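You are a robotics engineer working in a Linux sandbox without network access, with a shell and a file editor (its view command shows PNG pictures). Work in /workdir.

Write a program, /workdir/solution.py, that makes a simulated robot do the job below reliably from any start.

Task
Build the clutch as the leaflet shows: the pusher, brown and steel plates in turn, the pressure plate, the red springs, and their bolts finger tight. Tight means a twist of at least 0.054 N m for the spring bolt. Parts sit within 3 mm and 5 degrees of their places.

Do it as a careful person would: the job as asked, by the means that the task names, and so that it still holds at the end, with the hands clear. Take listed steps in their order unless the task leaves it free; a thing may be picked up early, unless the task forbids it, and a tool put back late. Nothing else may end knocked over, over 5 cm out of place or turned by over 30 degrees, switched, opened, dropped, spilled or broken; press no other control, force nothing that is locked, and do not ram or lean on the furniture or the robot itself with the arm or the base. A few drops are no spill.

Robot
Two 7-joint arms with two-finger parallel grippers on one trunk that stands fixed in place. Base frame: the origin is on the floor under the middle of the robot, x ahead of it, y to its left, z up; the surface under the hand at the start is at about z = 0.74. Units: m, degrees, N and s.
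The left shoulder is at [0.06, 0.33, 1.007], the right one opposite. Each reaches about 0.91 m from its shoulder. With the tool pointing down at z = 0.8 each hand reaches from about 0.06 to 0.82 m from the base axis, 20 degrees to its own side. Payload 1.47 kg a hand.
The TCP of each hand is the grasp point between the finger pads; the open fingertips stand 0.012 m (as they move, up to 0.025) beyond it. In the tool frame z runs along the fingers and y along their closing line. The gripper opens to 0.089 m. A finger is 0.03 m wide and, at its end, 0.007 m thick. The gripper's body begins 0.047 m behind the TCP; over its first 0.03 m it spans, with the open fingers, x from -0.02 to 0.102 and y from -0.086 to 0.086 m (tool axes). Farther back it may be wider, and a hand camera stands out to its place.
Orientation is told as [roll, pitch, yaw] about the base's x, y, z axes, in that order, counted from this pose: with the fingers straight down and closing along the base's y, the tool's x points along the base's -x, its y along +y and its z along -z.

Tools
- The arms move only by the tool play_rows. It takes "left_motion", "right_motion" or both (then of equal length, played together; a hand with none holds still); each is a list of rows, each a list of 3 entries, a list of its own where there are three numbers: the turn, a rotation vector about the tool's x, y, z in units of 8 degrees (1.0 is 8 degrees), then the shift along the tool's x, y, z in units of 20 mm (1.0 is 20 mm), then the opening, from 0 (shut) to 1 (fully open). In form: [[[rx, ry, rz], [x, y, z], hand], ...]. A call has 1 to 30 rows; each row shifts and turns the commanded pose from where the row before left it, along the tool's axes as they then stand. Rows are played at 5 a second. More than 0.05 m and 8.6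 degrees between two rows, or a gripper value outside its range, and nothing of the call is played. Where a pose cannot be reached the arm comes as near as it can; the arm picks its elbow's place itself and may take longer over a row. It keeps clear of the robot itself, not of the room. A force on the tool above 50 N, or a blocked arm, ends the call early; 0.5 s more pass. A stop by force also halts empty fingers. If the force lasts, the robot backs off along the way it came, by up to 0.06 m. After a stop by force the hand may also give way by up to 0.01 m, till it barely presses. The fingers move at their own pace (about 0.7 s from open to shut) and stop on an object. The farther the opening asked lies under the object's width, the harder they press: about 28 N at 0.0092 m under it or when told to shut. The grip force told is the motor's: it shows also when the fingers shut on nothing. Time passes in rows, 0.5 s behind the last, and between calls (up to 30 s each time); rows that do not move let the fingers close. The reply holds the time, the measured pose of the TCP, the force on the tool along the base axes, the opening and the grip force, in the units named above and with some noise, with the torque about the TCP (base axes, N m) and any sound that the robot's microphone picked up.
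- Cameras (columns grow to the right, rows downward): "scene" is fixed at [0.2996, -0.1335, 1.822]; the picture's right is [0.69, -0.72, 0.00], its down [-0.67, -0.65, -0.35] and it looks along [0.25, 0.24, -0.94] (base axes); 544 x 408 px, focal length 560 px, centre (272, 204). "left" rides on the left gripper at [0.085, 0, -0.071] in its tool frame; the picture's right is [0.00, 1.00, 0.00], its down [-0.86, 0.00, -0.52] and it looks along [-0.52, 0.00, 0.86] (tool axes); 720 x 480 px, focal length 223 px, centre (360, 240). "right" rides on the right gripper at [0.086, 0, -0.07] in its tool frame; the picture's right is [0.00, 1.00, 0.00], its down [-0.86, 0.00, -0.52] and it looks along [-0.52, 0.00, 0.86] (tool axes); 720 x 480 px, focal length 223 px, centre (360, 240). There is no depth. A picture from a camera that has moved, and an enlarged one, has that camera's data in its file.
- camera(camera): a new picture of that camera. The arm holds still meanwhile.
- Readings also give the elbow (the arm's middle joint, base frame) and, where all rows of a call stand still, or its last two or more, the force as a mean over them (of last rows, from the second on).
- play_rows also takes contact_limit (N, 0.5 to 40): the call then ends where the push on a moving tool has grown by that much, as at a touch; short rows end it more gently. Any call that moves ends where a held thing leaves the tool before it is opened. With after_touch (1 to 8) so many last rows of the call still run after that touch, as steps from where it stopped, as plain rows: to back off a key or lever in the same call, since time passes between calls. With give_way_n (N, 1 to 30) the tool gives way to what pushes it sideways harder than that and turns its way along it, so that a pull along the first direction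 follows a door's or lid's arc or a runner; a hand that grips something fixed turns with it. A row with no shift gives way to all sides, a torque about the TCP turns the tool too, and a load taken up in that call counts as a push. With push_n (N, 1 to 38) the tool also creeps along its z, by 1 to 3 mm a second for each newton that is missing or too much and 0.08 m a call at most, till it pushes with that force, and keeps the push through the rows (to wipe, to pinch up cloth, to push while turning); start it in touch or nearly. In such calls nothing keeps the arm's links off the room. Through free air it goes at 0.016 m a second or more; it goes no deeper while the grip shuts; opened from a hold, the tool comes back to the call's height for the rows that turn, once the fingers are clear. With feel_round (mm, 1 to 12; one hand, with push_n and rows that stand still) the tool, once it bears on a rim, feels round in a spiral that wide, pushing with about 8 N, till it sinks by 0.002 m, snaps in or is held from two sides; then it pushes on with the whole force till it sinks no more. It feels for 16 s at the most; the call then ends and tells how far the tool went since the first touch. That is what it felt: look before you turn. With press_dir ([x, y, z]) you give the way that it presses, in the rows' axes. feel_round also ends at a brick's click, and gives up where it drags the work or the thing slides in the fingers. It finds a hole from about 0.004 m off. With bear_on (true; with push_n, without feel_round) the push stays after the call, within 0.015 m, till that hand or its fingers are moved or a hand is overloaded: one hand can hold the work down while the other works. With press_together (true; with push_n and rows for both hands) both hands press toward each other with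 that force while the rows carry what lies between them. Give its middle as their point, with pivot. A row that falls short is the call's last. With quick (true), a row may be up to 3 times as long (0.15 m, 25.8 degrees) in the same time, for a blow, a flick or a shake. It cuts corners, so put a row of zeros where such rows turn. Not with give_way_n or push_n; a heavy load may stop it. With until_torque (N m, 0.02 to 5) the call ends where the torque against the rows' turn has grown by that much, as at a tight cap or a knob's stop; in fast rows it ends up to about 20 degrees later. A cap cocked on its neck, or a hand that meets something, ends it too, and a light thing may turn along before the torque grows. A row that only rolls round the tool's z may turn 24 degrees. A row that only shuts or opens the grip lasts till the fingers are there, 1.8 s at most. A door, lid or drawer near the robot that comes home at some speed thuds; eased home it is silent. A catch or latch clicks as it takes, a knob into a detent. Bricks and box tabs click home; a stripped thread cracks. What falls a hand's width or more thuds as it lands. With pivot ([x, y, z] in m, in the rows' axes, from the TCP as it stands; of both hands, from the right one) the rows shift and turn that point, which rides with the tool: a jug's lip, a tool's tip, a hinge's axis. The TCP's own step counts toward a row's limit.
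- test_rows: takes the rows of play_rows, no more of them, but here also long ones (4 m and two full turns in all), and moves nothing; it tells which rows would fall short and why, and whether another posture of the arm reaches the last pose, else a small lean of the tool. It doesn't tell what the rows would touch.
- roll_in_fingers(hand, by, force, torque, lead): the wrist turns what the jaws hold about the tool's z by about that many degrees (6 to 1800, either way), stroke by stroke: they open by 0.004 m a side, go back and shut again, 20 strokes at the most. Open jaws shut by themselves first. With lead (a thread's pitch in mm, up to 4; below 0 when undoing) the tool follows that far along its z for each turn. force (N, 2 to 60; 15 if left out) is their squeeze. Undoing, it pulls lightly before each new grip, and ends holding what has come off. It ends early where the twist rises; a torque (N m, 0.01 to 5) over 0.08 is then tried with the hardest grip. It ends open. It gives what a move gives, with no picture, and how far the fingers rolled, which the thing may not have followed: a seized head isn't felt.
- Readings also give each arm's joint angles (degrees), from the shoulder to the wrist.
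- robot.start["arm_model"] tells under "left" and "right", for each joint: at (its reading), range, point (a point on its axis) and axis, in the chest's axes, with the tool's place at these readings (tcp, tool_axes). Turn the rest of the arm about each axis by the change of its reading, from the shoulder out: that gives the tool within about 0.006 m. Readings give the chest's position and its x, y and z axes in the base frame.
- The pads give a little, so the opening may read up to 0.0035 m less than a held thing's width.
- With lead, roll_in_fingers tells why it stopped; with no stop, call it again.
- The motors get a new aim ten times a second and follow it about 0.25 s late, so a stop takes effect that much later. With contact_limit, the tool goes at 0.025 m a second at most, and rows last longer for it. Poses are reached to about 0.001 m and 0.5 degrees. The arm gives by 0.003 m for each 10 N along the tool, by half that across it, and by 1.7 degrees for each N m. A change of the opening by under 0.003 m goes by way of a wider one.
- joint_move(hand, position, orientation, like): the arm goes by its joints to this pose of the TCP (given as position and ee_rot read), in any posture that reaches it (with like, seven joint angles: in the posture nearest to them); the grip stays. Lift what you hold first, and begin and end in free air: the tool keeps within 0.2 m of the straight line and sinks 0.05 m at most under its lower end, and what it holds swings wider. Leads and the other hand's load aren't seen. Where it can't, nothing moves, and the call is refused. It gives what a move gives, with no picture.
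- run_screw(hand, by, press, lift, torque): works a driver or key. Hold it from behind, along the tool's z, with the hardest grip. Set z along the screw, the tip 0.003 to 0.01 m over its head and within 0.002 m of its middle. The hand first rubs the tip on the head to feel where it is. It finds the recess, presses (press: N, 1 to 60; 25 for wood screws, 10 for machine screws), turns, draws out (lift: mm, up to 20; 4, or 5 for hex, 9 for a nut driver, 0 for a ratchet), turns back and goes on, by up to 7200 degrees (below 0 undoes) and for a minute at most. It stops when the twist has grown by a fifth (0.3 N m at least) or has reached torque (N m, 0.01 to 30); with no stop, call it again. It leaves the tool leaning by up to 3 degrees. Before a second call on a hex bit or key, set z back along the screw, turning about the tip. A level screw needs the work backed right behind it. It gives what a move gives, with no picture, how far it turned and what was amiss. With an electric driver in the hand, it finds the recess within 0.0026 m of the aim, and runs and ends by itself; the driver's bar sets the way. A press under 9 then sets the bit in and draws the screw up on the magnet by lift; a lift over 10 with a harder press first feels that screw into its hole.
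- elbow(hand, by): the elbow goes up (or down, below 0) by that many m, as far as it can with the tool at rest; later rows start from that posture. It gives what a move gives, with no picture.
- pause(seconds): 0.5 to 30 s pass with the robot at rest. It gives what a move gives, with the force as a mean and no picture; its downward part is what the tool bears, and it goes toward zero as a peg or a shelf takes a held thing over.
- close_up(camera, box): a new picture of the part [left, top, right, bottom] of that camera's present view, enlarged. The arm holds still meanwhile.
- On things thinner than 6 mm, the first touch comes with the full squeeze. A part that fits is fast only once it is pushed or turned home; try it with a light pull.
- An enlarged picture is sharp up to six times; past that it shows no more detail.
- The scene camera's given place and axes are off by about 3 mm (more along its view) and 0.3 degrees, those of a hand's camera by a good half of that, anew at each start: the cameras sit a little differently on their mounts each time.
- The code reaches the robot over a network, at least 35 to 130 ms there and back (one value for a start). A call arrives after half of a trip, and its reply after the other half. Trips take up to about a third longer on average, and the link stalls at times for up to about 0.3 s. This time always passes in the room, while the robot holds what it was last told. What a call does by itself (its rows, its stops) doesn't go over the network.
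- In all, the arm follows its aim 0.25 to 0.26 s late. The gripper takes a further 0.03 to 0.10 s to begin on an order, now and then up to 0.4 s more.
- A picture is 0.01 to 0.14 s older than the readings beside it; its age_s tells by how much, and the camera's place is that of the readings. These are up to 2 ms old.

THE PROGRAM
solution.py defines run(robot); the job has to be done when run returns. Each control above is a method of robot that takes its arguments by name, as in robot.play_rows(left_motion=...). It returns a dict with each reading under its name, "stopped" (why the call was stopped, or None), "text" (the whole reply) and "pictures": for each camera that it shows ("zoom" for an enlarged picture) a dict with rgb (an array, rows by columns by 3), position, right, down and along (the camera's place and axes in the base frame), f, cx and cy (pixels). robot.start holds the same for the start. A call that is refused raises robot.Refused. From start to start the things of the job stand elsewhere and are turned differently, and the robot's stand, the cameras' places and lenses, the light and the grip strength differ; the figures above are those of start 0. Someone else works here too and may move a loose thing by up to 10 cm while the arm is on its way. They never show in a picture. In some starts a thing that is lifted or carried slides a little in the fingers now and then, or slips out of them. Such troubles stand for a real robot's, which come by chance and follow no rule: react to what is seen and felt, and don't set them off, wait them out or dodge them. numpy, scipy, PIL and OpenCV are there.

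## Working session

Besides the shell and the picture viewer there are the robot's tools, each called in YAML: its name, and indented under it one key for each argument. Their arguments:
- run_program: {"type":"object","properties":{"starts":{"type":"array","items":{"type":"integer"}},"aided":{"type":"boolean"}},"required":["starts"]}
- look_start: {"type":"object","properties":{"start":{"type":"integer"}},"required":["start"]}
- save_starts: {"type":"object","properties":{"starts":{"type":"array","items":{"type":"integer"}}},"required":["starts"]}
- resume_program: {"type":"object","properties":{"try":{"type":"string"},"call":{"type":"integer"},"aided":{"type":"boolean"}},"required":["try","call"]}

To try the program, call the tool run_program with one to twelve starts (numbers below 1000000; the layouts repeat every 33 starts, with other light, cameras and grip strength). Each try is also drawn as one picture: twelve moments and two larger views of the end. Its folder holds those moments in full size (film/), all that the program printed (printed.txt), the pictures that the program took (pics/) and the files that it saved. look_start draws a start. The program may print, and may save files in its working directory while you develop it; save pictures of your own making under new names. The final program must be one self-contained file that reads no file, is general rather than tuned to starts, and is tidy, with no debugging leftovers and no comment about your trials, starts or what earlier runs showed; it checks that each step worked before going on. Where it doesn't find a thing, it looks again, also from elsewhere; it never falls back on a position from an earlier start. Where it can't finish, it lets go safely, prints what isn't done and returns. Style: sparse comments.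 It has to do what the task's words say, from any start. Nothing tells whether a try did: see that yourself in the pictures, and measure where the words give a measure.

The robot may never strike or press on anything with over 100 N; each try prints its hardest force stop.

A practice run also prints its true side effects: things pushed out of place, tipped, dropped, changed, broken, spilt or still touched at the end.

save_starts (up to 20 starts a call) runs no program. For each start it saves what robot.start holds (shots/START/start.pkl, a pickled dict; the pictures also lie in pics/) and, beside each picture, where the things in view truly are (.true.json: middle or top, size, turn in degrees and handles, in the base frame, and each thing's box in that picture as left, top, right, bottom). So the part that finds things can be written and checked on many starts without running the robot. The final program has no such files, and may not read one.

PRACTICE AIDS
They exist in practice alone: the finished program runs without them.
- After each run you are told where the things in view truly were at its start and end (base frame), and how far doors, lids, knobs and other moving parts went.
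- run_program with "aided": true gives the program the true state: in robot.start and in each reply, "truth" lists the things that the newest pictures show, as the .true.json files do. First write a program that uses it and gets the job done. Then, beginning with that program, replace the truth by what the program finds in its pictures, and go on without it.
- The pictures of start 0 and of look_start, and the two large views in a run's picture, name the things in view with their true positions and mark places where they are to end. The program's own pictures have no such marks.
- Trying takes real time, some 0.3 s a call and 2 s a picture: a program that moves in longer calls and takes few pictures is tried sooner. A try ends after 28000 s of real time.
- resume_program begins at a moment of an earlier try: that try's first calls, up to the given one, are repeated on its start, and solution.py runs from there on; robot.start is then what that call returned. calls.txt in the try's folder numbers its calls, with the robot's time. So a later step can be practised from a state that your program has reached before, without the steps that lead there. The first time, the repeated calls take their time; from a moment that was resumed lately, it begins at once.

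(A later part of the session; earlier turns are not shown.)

```bash
cd /workdir && cat build.sh && wc -l src/*.py && cat src/a_base.py src/b_shapes.py
```

```text
#!/bin/bash
# usage: build.sh [extra]  -> solution.py ; lib.py is the same without the extra
cd /workdir; cat src/*.py > lib.py; cat lib.py "$@" > solution.py; python3 -m py_compile solution.py
  118 src/a_base.py
  113 src/b_shapes.py
  227 src/c_vision.py
  129 src/d_arms.py
  103 src/e_survey.py
  690 total
"""Builds the clutch: pusher, brown and steel plates in turn, pressure plate, springs, bolts."""
from dataclasses import dataclass

import cv2
import numpy as np
from scipy.spatial.transform import Rotation

MM = 1e-3
X, Y, Z = np.eye(3)
TABLE = 0.74
TOOL_DOWN = np.diag([-1.0, 1.0, -1.0])
FULLY_OPEN = 0.089
TIP = 25.2 * MM


class Trouble(Exception):
    """A step did not work out."""


# ---------------------------------------------------------------- geometry

def unit(v):
    return v / (np.linalg.norm(v, axis=-1, keepdims=True) + 1e-12)


def wrap(angle, period=360.0):
    return (angle + period / 2) % period - period / 2


def bearing(v):
    return np.degrees(np.arctan2(v[1], v[0]))


def heading(angle):
    a = np.radians(angle)
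    return np.stack([np.cos(a), np.sin(a), 0 * a], -1)


def between(a, b):
    return np.degrees(np.arccos(np.clip(unit(a) @ unit(b), -1, 1)))


def spin(rotvec):
    return cv2.Rodrigues(np.asarray(rotvec, float))[0]


def turn(axis, angle):
    return spin(unit(axis) * np.radians(angle))


def rotvec_of(R):
    return Rotation.from_matrix(R).as_rotvec()


def swing(a, b):
    """The shortest rotation that takes direction a to direction b."""
    axis = np.cross(a, b)
    if np.linalg.norm(axis) < 1e-9:
        axis = np.cross(a, X if abs(a[0]) < 0.9 else Y)
    return turn(axis, between(a, b))


def axes_from(y, z):
    z = unit(z)
    y = unit(y - z * (y @ z))
    return np.stack([np.cross(y, z), y, z], 1)


@dataclass(eq=False)
class Pose:
    p: np.ndarray
    R: np.ndarray

    def __matmul__(self, other):
        return Pose(self.p + self.R @ other.p, self.R @ other.R)

    def inverse(self):
        return Pose(-self.R.T @ self.p, self.R.T)

    def at(self, points):
        return self.p + np.asarray(points) @ self.R.T

    def local(self, points):
        return (np.asarray(points) - self.p) @ self.R

    def shifted(self, by):
        return Pose(self.p + by, self.R)

    def backed(self, by):
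        return self.shifted(-by * self.axis)

    def flipped(self, about):
        return Pose(self.at(2 * about), self.R @ turn(X, 180))

    def rolled(self, angle):
        return Pose(self.p, self.R @ turn(Z, angle))

    @property
    def axis(self):
        return self.R[:, 2]

    @property
    def yaw(self):
        return bearing(self.R[:, 0])

    @property
    def tilt(self):
        return between(self.axis, Z)


def flat(x, y, z, yaw=0.0):
    return Pose(np.array([x, y, z], float), turn(Z, yaw))


def pointing_down(yaw):
    return turn(Z, yaw) @ TOOL_DOWN



# ---------------------------------------------------------------- shapes
# An edge point is [place, tangent, side from which it shows]; drawings are in mm.

def circle(radius, z, count=32, centre=(0, 0), wall=0, face=0):
    out = heading((np.arange(count) + 0.5) * 360 / count)
    return np.stack([radius * out + [*centre, z], np.cross(Z, out), wall * out + face * Z], 1)


def line(a, b, count=3, side=(0, 0, 0)):
    a, b = np.array(a, float), np.array(b, float)
    return np.array([[a + (b - a) * (i + 0.5) / count, unit(b - a), side] for i in range(count)])


def rectangle(x0, x1, y0, y1, z):
    corners = [(x0, y0, z), (x1, y0, z), (x1, y1, z), (x0, y1, z)]
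    return np.concatenate([line(a, b, int(np.linalg.norm(np.subtract(a, b)) / 6) + 1)
                           for a, b in zip(corners, corners[1:] + corners[:1])])


def around(count, *edges, first=0):
    one = np.concatenate(edges)
    return np.concatenate([one @ turn(Z, first + i * 360 / count).T for i in range(count)])


def sector(edges, start, end):
    return edges[(bearing(edges[:, 0].T) - start) % 360 < end - start]


class Shape:
    """Sharp edges, round sides (r, z0, z1) and the cylinders (x, y, r, z0, z1) that hide them."""

    def __init__(self, edges, rounds=(), solids=(), period=None):
        self.edges = np.concatenate(edges) * np.array([MM, 1, 1])[:, None]
        self.rounds = np.array(rounds, float).reshape(-1, 3) * MM
        self.solids = np.array([(0, 0, *r) for r in rounds] + list(solids), float).reshape(-1, 5) * MM
        self.period = period
        self.middle = Z * (self.edges[:, 0, 2].min() + self.edges[:, 0, 2].max()) / 2
        self.radius = np.linalg.norm(self.edges[:, 0] - self.middle, axis=1).max()

    def outline(self, eye):
        """Edge points and tangents that show from a place given in the shape's frame."""
        facing = np.einsum("ij,ij->i", self.edges[:, 2], eye - self.edges[:, 0]) >= 0
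        points, tangents = [self.edges[facing, 0]], [self.edges[facing, 1]]
        off = np.hypot(eye[0], eye[1])
        for r, z0, z1 in self.rounds[self.rounds[:, 0] < off]:
            sides = r * heading(bearing(eye) + np.array([-1, 1]) * np.degrees(np.arccos(r / off)))
            count = int((z1 - z0) * off / np.linalg.norm(eye) / (1.4 * MM))
            heights = z0 + (z1 - z0) * (np.arange(count) + 0.5) / max(count, 1)
            points.append((sides[:, None] + heights[:, None] * Z).reshape(-1, 3))
            tangents.append(np.tile(Z, (2 * count, 1)))
        points, tangents = np.concatenate(points), np.concatenate(tangents)
        shown = ~self.hides(points, eye)
        return points[shown], tangents[shown]

    def hides(self, points, eye, skin=0.15 * MM):
        x, y, r, z0, z1 = self.solids.T[:, :, None]
        px, py, pz = points[:, 0] - x, points[:, 1] - y, points[:, 2]
        dx, dy, dz = (eye - points).T + 1e-9
        a, b = dx * dx + dy * dy, px * dx + py * dy
        root = np.sqrt(np.maximum(b * b - a * (px * px + py * py - (r - skin) ** 2), 0))
        low, high = (z0 + skin - pz) / dz, (z1 - skin - pz) / dz
        enter = np.maximum((-b - root) / a, np.minimum(low, high)).clip(0)
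        return (enter < np.minimum((-b + root) / a, np.maximum(low, high))).any(0)


POST_RADIUS, POST_TOP, HUB_TOP, WALL_TOP, SHAFT_TOP = 25.46, 96, 66, 70, 57
POSTS = [tuple(POST_RADIUS * heading(45 + 90 * k)[:2]) for k in range(4)]
POST_SOLIDS = [(*p, 5, 42, POST_TOP - 0.6) for p in POSTS]
POST_EDGES = [circle(3, POST_TOP - 0.6, 20, p) for p in POSTS]

BASKET = Shape(POST_EDGES + [circle(35.85, HUB_TOP, 48), circle(40, HUB_TOP, 48), circle(7.5, SHAFT_TOP, 16)],
               solids=POST_SOLIDS, period=90)

BROWN = Shape([circle(44.5, 3, 64),
               around(8, sector(circle(54.5, 3, 80), 9, 36), line((60.1, -5, 3), (60.1, 5, 3)),
                      line((55, 6.35, 3), (59.5, 6.35, 3), 2), line((55, -6.35, 3), (59.5, -6.35, 3), 2))],
              period=45)
STEEL = Shape([circle(54.4, 2, 72),
               around(12, sector(circle(44.6, 2, 96), 8, 22), line((42.1, -3.5, 2), (42.1, 3.5, 2)),
                      line((42.4, 4.5, 2), (44.2, 4.5, 2), 1), line((42.4, -4.5, 2), (44.2, -4.5, 2), 1))],
              period=30)
COVER = Shape([circle(54.5, 3, 56), circle(11, 22.5, 20)] + [circle(5.6, 10.5, 14, p) for p in POSTS],
              solids=[(0, 0, 11, 10, 22.5)], period=90)

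BOLT = Shape([circle(2.5, 0.2, 12), circle(9.5, 14, 36), circle(9.5, 15.6, 36), circle(5.2, 23.2, 20)],
             [(2.9, 0.5, 14), (9.5, 14, 15.6), (5.3, 15.6, 23.2)])
PUSHER = Shape([circle(3.1, 0.2, 14), circle(8.5, 12, 36), circle(8.5, 20, 36), circle(7.5, 21, 32)],
               [(3.5, 0.6, 12), (8.5, 12, 20)])
SPRING = Shape([circle(8.5, 0, 36), circle(8.5, 26, 36), circle(5.75, 0, 24, face=-1), circle(5.75, 26, 24, face=1)],
               [(8.5, 0, 26)])

# Blocks are (x0, x1, y0, y1, top) and pegs (x, y, radius, top).
TRAY_BLOCKS = [(-138, 138, -138, 138, 8)] + [(-133, 133, y - 4, y + 4, 20) for y in (-100, -40, 40, 100)]
RACK_BLOCKS = [(-50, 50, -83, 83, 8), (18, 50, -83, 83, 25), (-50, -30, -14, 14, 25)]
RACK_PEGS = [(-10, y, 4.5, 16) for y in (-63, -21, 21, 63)]
LEAFLET_BLOCKS = [(x, 200, -212, 212, 1.8 * (x + 5)) for x in range(0, 150, 5)]
BASE_BLOCKS = [(-82, 82, -72, 72, 16)]
TRAY = Shape([rectangle(*block) for block in TRAY_BLOCKS])
RACK = Shape([rectangle(*block) for block in RACK_BLOCKS] + [circle(r, z, 8, (x, y)) for x, y, r, z in RACK_PEGS]
             + [circle(3.1, 25, 8, (34, y)) for y in (-62, -21, 21, 62)] + [circle(4, 25, 8, (-40, 0))])


def fingertip(opening):
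    """How far the fingertips stand beyond the TCP."""
    return (np.sqrt(55 ** 2 - (opening / MM / 2 - 9) ** 2) - 29.7) * MM


def finger_boxes(opening):
    """Lower and upper corners, in the tool frame, of the boxes that make up both fingers."""
    boxes = np.array([[[-15, 0, -40], [15, 7, 0]], [[-8, 0, -40], [8, 13.3, -8]], [[-15, 0, -60], [15, 19, -40]]]) * MM
    boxes = boxes + [0, opening / 2, fingertip(opening)]
    return np.concatenate([boxes, np.sort(boxes * [1, -1, 1], 1)])
```

```bash
cd /workdir && cat src/c_vision.py
```

```text
# ---------------------------------------------------------------- pictures

def eye_of(picture):
    u, _, vt = np.linalg.svd(np.stack([picture[k] for k in ("right", "down", "along")], 1))
    return Pose(np.array(picture["position"], float), u @ vt)


def sample(image, pixels, border=cv2.BORDER_REPLICATE):
    return cv2.remap(image, pixels.astype(np.float32), None, cv2.INTER_LINEAR, borderMode=border)


def disc(radius):
    return cv2.getStructuringElement(cv2.MORPH_ELLIPSE, (2 * int(radius) + 1,) * 2)


def chroma(image):
    logs = np.log(image + 8)
    return logs[..., ::2] - logs[..., 1:2]


def commonest_hue(images):
    hues = np.concatenate([chroma(image[::5, ::5]).reshape(-1, 2) for image in images])
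    counts, reds, blues = np.histogram2d(*hues.T, bins=200, range=[[-1, 1]] * 2)
    i, j = np.unravel_index(cv2.GaussianBlur(counts, (0, 0), 1.5).argmax(), counts.shape)
    return np.array([reds[i], blues[j]], np.float32) + 0.005


def tint(image, table_hue, colour):
    """How surely each pixel has a colour, from 0 to 1, judged against the table's own."""
    red, blue = np.moveaxis(chroma(image) - table_hue, -1, 0)
    cold = blue - red
    margin = {"red": red - 0.55, "brown": np.minimum(red - 0.15, 0.6 - red), "cold": cold - 0.17,
              "metal": np.minimum(cold - 0.17, 0.85 - cold), "any": 3 * (np.hypot(red, blue) - 0.055)}[colour]
    return np.clip(margin / 0.1 + 0.5, 0, 1)


class View:
    """A picture from a hand's camera, with the fingers that may stand in it."""

    def __init__(self, picture, tool, camera, opening, table_hue):
        self.image = cv2.GaussianBlur(np.asarray(picture["rgb"], np.float32), (0, 0), 1.0)
        self.f, self.centre = picture["f"], np.array([picture["cx"], picture["cy"]]) - 0.5
        self.tool, self.eye, self.opening, self.table_hue = tool, tool @ camera, opening, table_hue

    def project(self, points):
        q = self.eye.local(points)
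        return self.centre + self.f * q[..., :2] / np.maximum(q[..., 2:], 1e-3)

    def covers(self, points, margin=3):
        uv = self.project(points)
        return ((uv > margin) & (uv < np.array(self.image.shape[1::-1]) - margin - 1)).all(-1)

    def outline(self, shape, pose):
        points, tangents = shape.outline(pose.local(self.eye.p))
        points, tangents = pose.at(points), tangents @ pose.R.T
        start = self.tool.local(points)
        way = self.tool.local(self.eye.p) - start + 1e-9
        boxes = finger_boxes(self.opening) + np.array([-1, 1])[:, None] * 0.8 * MM
        t = (boxes[:, :, None] - start) / way
        shown = self.covers(points) & ~(t.min(1).max(-1).clip(0) < t.max(1).min(-1)).any(0)
        return points[shown], tangents[shown]

    def patch(self, plane, half, step):
        """The picture as it falls on a plane's x and y, and where it is valid."""
        ticks = np.arange(-round(half / step), round(half / step) + 1) * step
        points = plane.at(np.stack([*np.meshgrid(ticks, ticks), np.zeros((len(ticks),) * 2)], -1))
        shrink = step * self.f / np.linalg.norm(plane.p - self.eye.p)
        image = cv2.GaussianBlur(self.image, (0, 0), 0.4 * shrink) if shrink > 2 else self.image
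        return sample(image, self.project(points)), self.covers(points)

    def cast(self, points, plane):
        """Where points appear on a plane, in its x and y."""
        eye, q = plane.local(self.eye.p), plane.local(points)
        return (eye + (q - eye) * eye[2] / (eye[2] - q[..., 2:]))[..., :2]

    def find_edges(self, points, tangents, reach):
        """For each point the pixel of the best edge across it, the normal, and its strength from 0 to 1."""
        uv = self.project(points)
        along = unit(self.project(points + 1e-4 * tangents) - uv)
        normal = along[:, ::-1] * [-1, 1]
        reach = max(1.5, reach * self.f / self.eye.local(points.mean(0))[2])
        steps = np.arange(-np.ceil(reach) - 1, np.ceil(reach) + 1.1, 0.5)
        path = uv[:, None] + normal[:, None] * steps[:, None]
        rows = [sample(self.image, path + k * along[:, None]) for k in (-1.5, 0, 1.5)]
        profile = sum(rows) / 3
        across = np.linalg.norm(profile[:, 2:] - profile[:, :-2], axis=2)
        lengthwise = np.linalg.norm(rows[2] - rows[0], axis=2)[:, 1:-1] / 3
        steps = steps[1:-1]
        peak = np.zeros_like(across, bool)
        peak[:, 1:-1] = (across[:, 1:-1] >= across[:, :-2]) & (across[:, 1:-1] >= across[:, 2:])
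        merit = peak * np.sqrt(np.maximum(across - lengthwise, 0))
        best = (merit * np.exp(-0.7 * (steps / reach) ** 2)).argmax(1).clip(1, len(steps) - 2)
        index = np.arange(len(points))
        a, b, c = (across[index, best + k] for k in (-1, 0, 1))
        shift = steps[best] + 0.25 * np.clip((a - c) / (a - 2 * b + c - 1e-9), -1, 1)
        return uv + normal * shift[:, None], normal, np.clip(merit[index, best] ** 2 / 7, 0, 1)


def nudged(pose, step, about):
    R = spin(step[3:])
    return Pose(about + step[:3] + R @ (pose.p - about), R @ pose.R)


def fit(views, shape, pose, reaches=(2, 1, 0.6, 0.4), spread=(5, 5, 5, 20, 20, 20), camera=None):
    """Pulls a shape onto the edges in the views.

    reaches are mm; spread tells how far the pose may be off, in mm and degrees along its own axes.
    Given the camera's seat on the tool, that is fitted too and returned beside the pose.
    """
    units = np.array([MM] * 3 + [np.radians(1)] * 3)
    frame = np.kron(np.eye(2), pose.R.T) / (np.array(spread) * units)[:, None]
    prior = np.zeros((12, 12))
    prior[:6, :6] = frame.T @ frame
    prior[6:, 6:] = np.diag((np.array([2, 2, 3.5, 0.25, 0.25, 0.25]) * units) ** -2.0)
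    size = 6 if camera is None else 12
    moved = np.zeros(12)
    for reach in np.repeat(reaches, 2) * MM:
        about = pose.at(shape.middle)
        rows, misses, weights = [], [], []
        for view in views:
            points, tangents = view.outline(shape, pose)
            if len(points) < 5:
                continue
            found, normal, strength = view.find_edges(points, tangents, reach)
            q = view.eye.local(points)
            depth = q[:, 2:]
            push = np.hstack([normal, -(normal * q[:, :2]).sum(1, keepdims=True) / depth])
            world = push @ view.eye.R.T
            rows.append(np.hstack([world, np.cross(points - about, world), -push, -np.cross(q, push)]))
            misses.append(((found - view.project(points)) * normal).sum(1) * depth[:, 0] / view.f)
            weights.append(strength)
        if not rows:
            break
        rows, misses, weights = np.vstack(rows)[:, :size], np.concatenate(misses), np.concatenate(weights)
        step = np.zeros(size)
        for scale in np.array([0.7, 0.5, 0.35, 0.35]) * reach:
            w = weights / (1 + ((misses - rows @ step) / scale) ** 2) / (0.5 * MM) ** 2
            step = np.linalg.solve((rows.T * w) @ rows + prior[:size, :size],
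                                   rows.T @ (w * misses) - (prior @ moved)[:size])
        moved[:size] += step
        pose = nudged(pose, step[:6], about)
        if camera is not None:
            camera = camera @ Pose(step[6:9], spin(step[9:]))
            for view in views:
                view.eye = view.tool @ camera
    return pose if camera is None else (pose, camera)


def support(views, shape, pose, within=0.35 * MM):
    """The share of a shape's edge points that lie on edges in the views."""
    votes = []
    for view in views:
        points, tangents = view.outline(shape, pose)
        if len(points) >= 5:
            found, _, strength = view.find_edges(points, tangents, within)
            pixels = max(0.8, within * view.f / view.eye.local(pose.p)[2])
            votes.append(strength * np.exp(-(np.linalg.norm(found - view.project(points), axis=1) / pixels) ** 2))
    return float(np.concatenate(votes).mean()) if votes else 0.0


def edge_field(image):
    """Edge directions as doubled angles, weak and strong edges counting nearly alike."""
    image = np.atleast_3d(image).astype(np.float32)
    gx, gy = (np.atleast_3d(cv2.Sobel(image, cv2.CV_32F, *d)) / 8 for d in ((1, 0), (0, 1)))
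    field = np.dstack([(gx * gx - gy * gy).sum(2), 2 * (gx * gy).sum(2)])
    power = np.linalg.norm(field, axis=2, keepdims=True) + 1e-6
    return cv2.GaussianBlur(field / power / (1 + 9 / np.sqrt(power)), (0, 0), 0.8)


def match(field, view, shape, pose, plane, step):
    """How well a shape's outline meets the field for each shift along the plane."""
    points, tangents = shape.outline(pose.local(view.eye.p))
    points = pose.at(points)
    spots = view.cast(points, plane)
    along = unit(view.cast(points + 1e-4 * tangents @ pose.R.T, plane) - spots)
    cells = np.round(spots / step).astype(int)
    half = np.abs(cells).max()
    kernel = np.zeros((2 * half + 1, 2 * half + 1, 2), np.float32)
    np.add.at(kernel, (cells[:, 1] + half, cells[:, 0] + half),
              np.stack([along[:, 1] ** 2 - along[:, 0] ** 2, -2 * along[:, 0] * along[:, 1]], 1))
    field = cv2.copyMakeBorder(field, *[half] * 4, cv2.BORDER_CONSTANT)
    return cv2.matchTemplate(field, kernel, cv2.TM_CCORR) / len(points)


def directions(count):
    k = np.arange(count) + 0.5
    z = 1 - 2 * k / count
    return heading(k * 137.508) * np.sqrt(1 - z * z)[:, None] + z[:, None] * Z


def search(views, shape, turns, centre, span, step=0.7 * MM, keep=1):
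    """Rough poses of a shape whose middle is within span (mm) of centre, best first."""
    counts = np.round(np.array(span) * MM / (1.6 * step))
    places = centre + 1.6 * step * np.stack(np.meshgrid(*[np.arange(-n, n + 1) for n in counts]), -1).reshape(-1, 3)
    looks = []
    for view in views:
        plane = Pose(centre, swing(Z, unit(view.eye.p - centre)))
        spots = view.cast(places, plane)
        image, valid = view.patch(plane, np.abs(spots).max() + 1.1 * shape.radius + 2 * step, step)
        if shape is SPRING:
            image = 150 * cv2.morphologyEx(tint(image, view.table_hue, "red"), cv2.MORPH_CLOSE, disc(3))
        cells = np.round(spots / step).astype(int) + len(image) // 2
        looks.append((view, plane, edge_field(image) * valid[..., None], cells[:, 1] * len(image) + cells[:, 0]))
    found = []
    for R in turns:
        pose = Pose(centre - R @ shape.middle, R)
        scores = sum(match(field, view, shape, pose, plane, step).ravel()[cells] for view, plane, field, cells in looks)
        found.append((scores.max(), pose.shifted(places[scores.argmax()] - centre)))
    best = []
    for _, pose in sorted(found, key=lambda f: -f[0]):
        if len(best) < keep and all(between(pose.axis, other.axis) > 22 for other in best):
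            best.append(pose)
    return best


def recognise(views, shapes, centre, span):
    """The small part that best explains the views: its shape, pose and support."""
    found = []
    for shape in shapes:
        turns = [swing(Z, axis) for axis in directions(260) if shape is not SPRING or axis[2] > 0]
        guesses = [(pose, 20, 0) for pose in search(views, shape, turns, centre, span, keep=3)]
        guesses += [(search(views, shape, [R], centre, span)[0], 0.01, 0.04) for R in (np.eye(3), turn(X, 180))]
        for pose, tilt, bonus in guesses:
            pose = fit(views, shape, pose, (2, 1.2, 0.8, 0.5, 0.3), (5, 5, 5, tilt, tilt, 1))
            found.append((shape, pose, support(views, shape, pose) + bonus))
    return max(found, key=lambda f: f[2])
```

```bash
cd /workdir && cat src/d_arms.py src/e_survey.py
```

```text
# ---------------------------------------------------------------- arms

FULLY_OPEN = 0.089
TRAVEL_HEIGHT = TABLE + 0.17


class Arm:
    """One arm with its gripper and camera; `latest` holds the readings that both arms share."""

    def __init__(self, robot, name, latest):
        self.robot, self.name, self.latest = robot, name, latest
        self.side = 1 if name == "left" else -1
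        self.shoulder = np.array(latest["chest position"]) + [0.06, 0.33 * self.side, 0]
        self.opening = FULLY_OPEN
        self.lens = robot.start["pictures"][name]
        self.camera = self.pose.inverse() @ eye_of(self.lens)

    @property
    def pose(self):
        R = Rotation.from_euler("xyz", self.latest[f"{self.name}_ee_rot"], degrees=True).as_matrix()
        return Pose(np.array(self.latest[f"{self.name}_position"]), R @ TOOL_DOWN)

    @property
    def width(self):
        return self.latest[f"{self.name}_grip_width"]

    @property
    def force(self):
        return np.array(self.latest[f"{self.name}_wrist_force"])

    def call(self, tool, **arguments):
        reply = getattr(self.robot, tool)(**arguments)
        self.latest.update(reply)
        return reply

    def outward(self, point):
        return bearing(point - self.shoulder)

    def stretch(self, pose):
        """The distance from shoulder to wrist that a pose asks for."""
        d = pose.local(self.shoulder) + 0.247 * Z
        return np.hypot(np.hypot(d[0], d[1]) - 0.076, d[2])

    def posture(self, pose):
        """The tool's swing out of the vertical, and its yaw counted from the camera facing outward."""
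        S = swing(-Z, pose.axis)
        yaw = bearing((S.T @ pose.R @ TOOL_DOWN)[:, 0]) - self.outward(pose.p) - 180
        return rotvec_of(S), wrap(yaw + 20 * self.side) - 20 * self.side

    def can_reach(self, pose):
        return 0.24 < self.stretch(pose) < 0.63 and -150 < self.posture(pose)[1] * self.side < 115

    def route(self, targets, step, turn_step, ease=False):
        """Poses from here through the targets, never rolling the wrist through its stop."""
        poses = [self.pose]
        for end in targets:
            start = poses[-1]
            (s0, y0), (s1, y1) = self.posture(start), self.posture(end)
            y0, y1 = y0 + self.outward(start.p) + 180, y1 + self.outward(end.p) + 180
            turned = np.hypot(np.degrees(np.linalg.norm(s1 - s0)), y1 - y0)
            count = int(max(np.linalg.norm(end.p - start.p) / step, turned / turn_step)) + 1
            shares = np.arange(1, count + 1) / count
            if ease and end is targets[-1]:
                shares = np.r_[shares[:-1], 1 - np.array([0.4, 0.1, 0, 0]) / count]
            poses += [Pose(start.p + (end.p - start.p) * t, spin(s0 + (s1 - s0) * t) @ pointing_down(y0 + (y1 - y0) * t))
                      for t in shares]
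        return poses

    def rows(self, steps):
        return [[(np.degrees(rotvec_of(s.R)) / 8).tolist(), (s.p / 0.02).tolist(), float(self.opening / FULLY_OPEN)]
                for s in steps]

    def play(self, steps, **options):
        """Plays steps in the tool's frame and tells why they were cut short, if they were."""
        rows = self.rows(steps)
        for first in range(0, len(rows), 30):
            reply = self.call("play_rows", **{f"{self.name}_motion": rows[first:first + 30]}, **options)
            if reply["stopped"]:
                return reply["stopped"]
        return None

    def move(self, *targets, step=0.035, **options):
        poses = self.route(targets, step, 7.5, ease=not options)
        return self.play([a.inverse() @ b for a, b in zip(poses, poses[1:])], **options)

    def would_reach(self, *targets):
        poses = self.route(targets, 0.15, 30)
        rows = self.rows([a.inverse() @ b for a, b in zip(poses, poses[1:])])
        reply = self.robot.test_rows(**{f"{self.name}_motion": rows})
        return not any("fall short" in key for key in reply)

    def settle(self, target, within=0.4 * MM, tries=8):
        """Creeps up on a pose against the joints' friction."""
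        for attempt in range(tries):
            error = self.pose.inverse() @ target
            twist = rotvec_of(error.R)
            twisted = np.degrees(np.linalg.norm(twist)) > 0.6
            if np.linalg.norm(error.p * [1, 1, 0.6]) < within * (1 + attempt / tries) and not twisted:
                return
            gain = 0.45 if np.linalg.norm(error.p) < 1.5 * MM else 0.85
            self.play([Pose(gain * error.p, spin(0.7 * twist * twisted))])

    def slide(self, start, end, stride=5 * MM, limit=6):
        """Goes along a line in short strokes, steering back onto it after each; False if it met something."""
        way, length = unit(end.p - start.p), np.linalg.norm(end.p - start.p)
        for _ in range(int(length / stride) + 4):
            here = self.pose
            left = (end.p - here.p) @ way
            if left < 0.6 * MM:
                break
            step = way * min(left, stride) + 0.6 * (end.p - here.p - left * way)
            if self.play([Pose(here.R.T @ step, np.eye(3))], contact_limit=limit):
                return False
        return True

    def grip(self, opening):
        self.opening = opening
        self.play([flat(0, 0, 0)] * 2)

    def look(self, point, radius):
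        """An enlarged picture of what lies within radius of a point."""
        q = (self.pose @ self.camera).local(point)
        size = np.array(self.lens["rgb"].shape[1::-1])
        middle = self.lens["f"] * q[:2] / q[2] + [self.lens["cx"], self.lens["cy"]]
        half = np.clip(self.lens["f"] * radius * (q @ q) / q[2] ** 3, size[1] / 12, size[1] / 2) * size / size[1]
        middle = np.clip(middle, half, size - half)
        reply = self.robot.close_up(camera=self.name, box=np.r_[middle - half, middle + half].tolist())
        return View(reply["pictures"]["zoom"], self.pose, self.camera, self.width)


# ---------------------------------------------------------------- survey of the table
# A stencil gives the distance in mm from a thing's outline, below zero inside it.

def ring_stencil(x, y):
    return np.abs(np.hypot(x, y) - 49.5) - 5


def disc_stencil(radius):
    return lambda x, y: np.hypot(x, y) - radius


def block_stencil(x0, x1, y0, y1, *_):
    return lambda x, y: np.maximum(np.maximum(x0 - x, x - x1), np.maximum(y0 - y, y - y1))


def leaflet_stencil(x, y):
    return np.where(x < 20, block_stencil(0, 99, -210, 210)(x, y), 99)


@dataclass(eq=False)
class Loose:
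    """A part on the table: the shapes it may have, and a pose at about its middle."""
    shapes: list
    pose: Pose


class Survey:
    """Where things are, from their colour and outline in views from high above."""
    XS, YS = np.arange(0.29, 0.97, 2 * MM), np.arange(-0.52, 0.70, 2 * MM)

    def __init__(self, views):
        self.views = views
        self.weights = [np.ones(view.image.shape[:2], np.float32) for view in views]
        self.leaflets = self.find("cold", leaflet_stencil, 220, [0], range(-30, 31, 3), 0.6)
        for pose in self.leaflets:
            self.blank(pose.at(np.array([(x, y, 1.75 * x) for x in (-4, 150) for y in (-220, 220)]) * MM))
        self.basket = self.fixture(BASKET, "cold", BASE_BLOCKS[0], [0], 0.3)[:1]
        for pose in self.basket:
            self.blank(pose.at(np.r_[rectangle(-85, 85, -75, 75, 14)[:, 0], circle(63, 72)[:, 0], [Z * 110]] * MM))
        self.trays = self.fixture(TRAY, "any", TRAY_BLOCKS[0], [0, 90], 0.4, 2)
        self.rack = self.fixture(RACK, "any", RACK_BLOCKS[0], [0, 180], 0.4, apart=self.trays)[:1]
        self.loose = []
        for shape, colour, stencil in ((COVER, "metal", disc_stencil(54.5)), (BROWN, "brown", ring_stencil),
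                                       (STEEL, "metal", ring_stencil)):
            for pose in self.find(colour, stencil, 56, [3, 13, 23], least=0.7 if shape is COVER else 0.3):
                self.loose.append(Loose([shape], pose))
                self.blank(pose.at(np.r_[circle(63, -3)[:, 0], circle(63, 3)[:, 0]] * MM))
        for shapes, colour in (([SPRING], "red"), ([BOLT, PUSHER], "metal")):
            poses = self.find(colour, disc_stencil(8), 16, [9, 13, 21, 28, 36], least=0.4, rim=8)
            self.loose += [Loose(shapes, pose) for pose in poses]
        self.views = self.weights = None

    def mosaic(self, masks, height):
        points = np.stack(np.broadcast_arrays(self.XS, self.YS[:, None], TABLE + height * MM), -1).astype(np.float32)
        both = sum(sample(np.dstack([mask * weight, weight]), view.project(points), cv2.BORDER_CONSTANT)
                   for view, mask, weight in zip(self.views, masks, self.weights))
        return both[..., 0] / np.maximum(both[..., 1], 0.5)

    def find(self, colour, stencil, size, heights, yaws=(0,), least=0.4, rim=10):
        """Poses at which a stencil of that radius holds the colour and its rim does not, best first."""
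        masks = [tint(view.image, view.table_hue, colour) for view in self.views]
        ticks = np.arange(-((size + rim) // 2), (size + rim) // 2 + 1) * 2.0
        grid = np.stack(np.broadcast_arrays(ticks, ticks[:, None], 0), -1)
        scores, best_height, best_yaw = np.zeros((3, len(self.YS), len(self.XS)), np.float32)
        for height in heights:
            mosaic = self.mosaic(masks, height)
            for yaw in yaws:
                distance = stencil(*np.moveaxis(grid @ turn(Z, yaw), -1, 0)[:2])
                inside, outside = distance < 0, (distance > 1) & (distance < rim)
                kernel = np.float32(inside / inside.sum() - outside / outside.sum())
                score = cv2.filter2D(mosaic, -1, kernel, borderType=cv2.BORDER_CONSTANT)
                better = score > scores
                scores[better], best_height[better], best_yaw[better] = score[better], height, yaw
        found = []
        while scores.max() > least:
            i, j = np.unravel_index(scores.argmax(), scores.shape)
            found.append(flat(self.XS[j], self.YS[i], TABLE + best_height[i, j] * MM, best_yaw[i, j]))
            found[-1].score = scores.max()
            cv2.circle(scores, (int(j), int(i)), size // 2, 0, -1)
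        return found

    def blank(self, points):
        """Leaves what lies within the points' hull out of later searches."""
        for view, weight in zip(self.views, self.weights):
            cv2.fillConvexPoly(weight, cv2.convexHull(view.project(points).clip(-1e4, 1e4).astype(np.int32)), 0)

    def fixture(self, shape, colour, block, flips, least, count=1, apart=()):
        """Finds things that stand on an oblong foot."""
        size = int(np.hypot(block[1], block[3])) + 2
        roughs = self.find(colour, block_stencil(*block), size, [block[4]], range(0, 180 if block[1] != block[3] else 90, 5), 0.3)
        found = []
        for rough in [p for p in roughs if all(np.linalg.norm(p.p - q.p) > 0.16 for q in apart)][:count + 2]:
            views = [view for view in self.views if view.covers(rough.p, -50)]
            if len(found) < count and views:
                turns = [turn(Z, rough.yaw + flip + off) for flip in flips for off in (-4, -2, 0, 2, 4)]
                pose = search(views, shape, turns, np.r_[rough.p[:2], TABLE] + shape.middle, (18, 18, 0), 1.2 * MM)[0]
                pose = fit(views, shape, pose, (3, 2, 1.3), (5, 5, 0.01, 0.01, 0.01, 3))
                pose.score = rough.score, support(views, shape, pose, 1.2 * MM)
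                if support(views, shape, pose, 1.2 * MM) > least:
                    found.append(pose)
        return found
```

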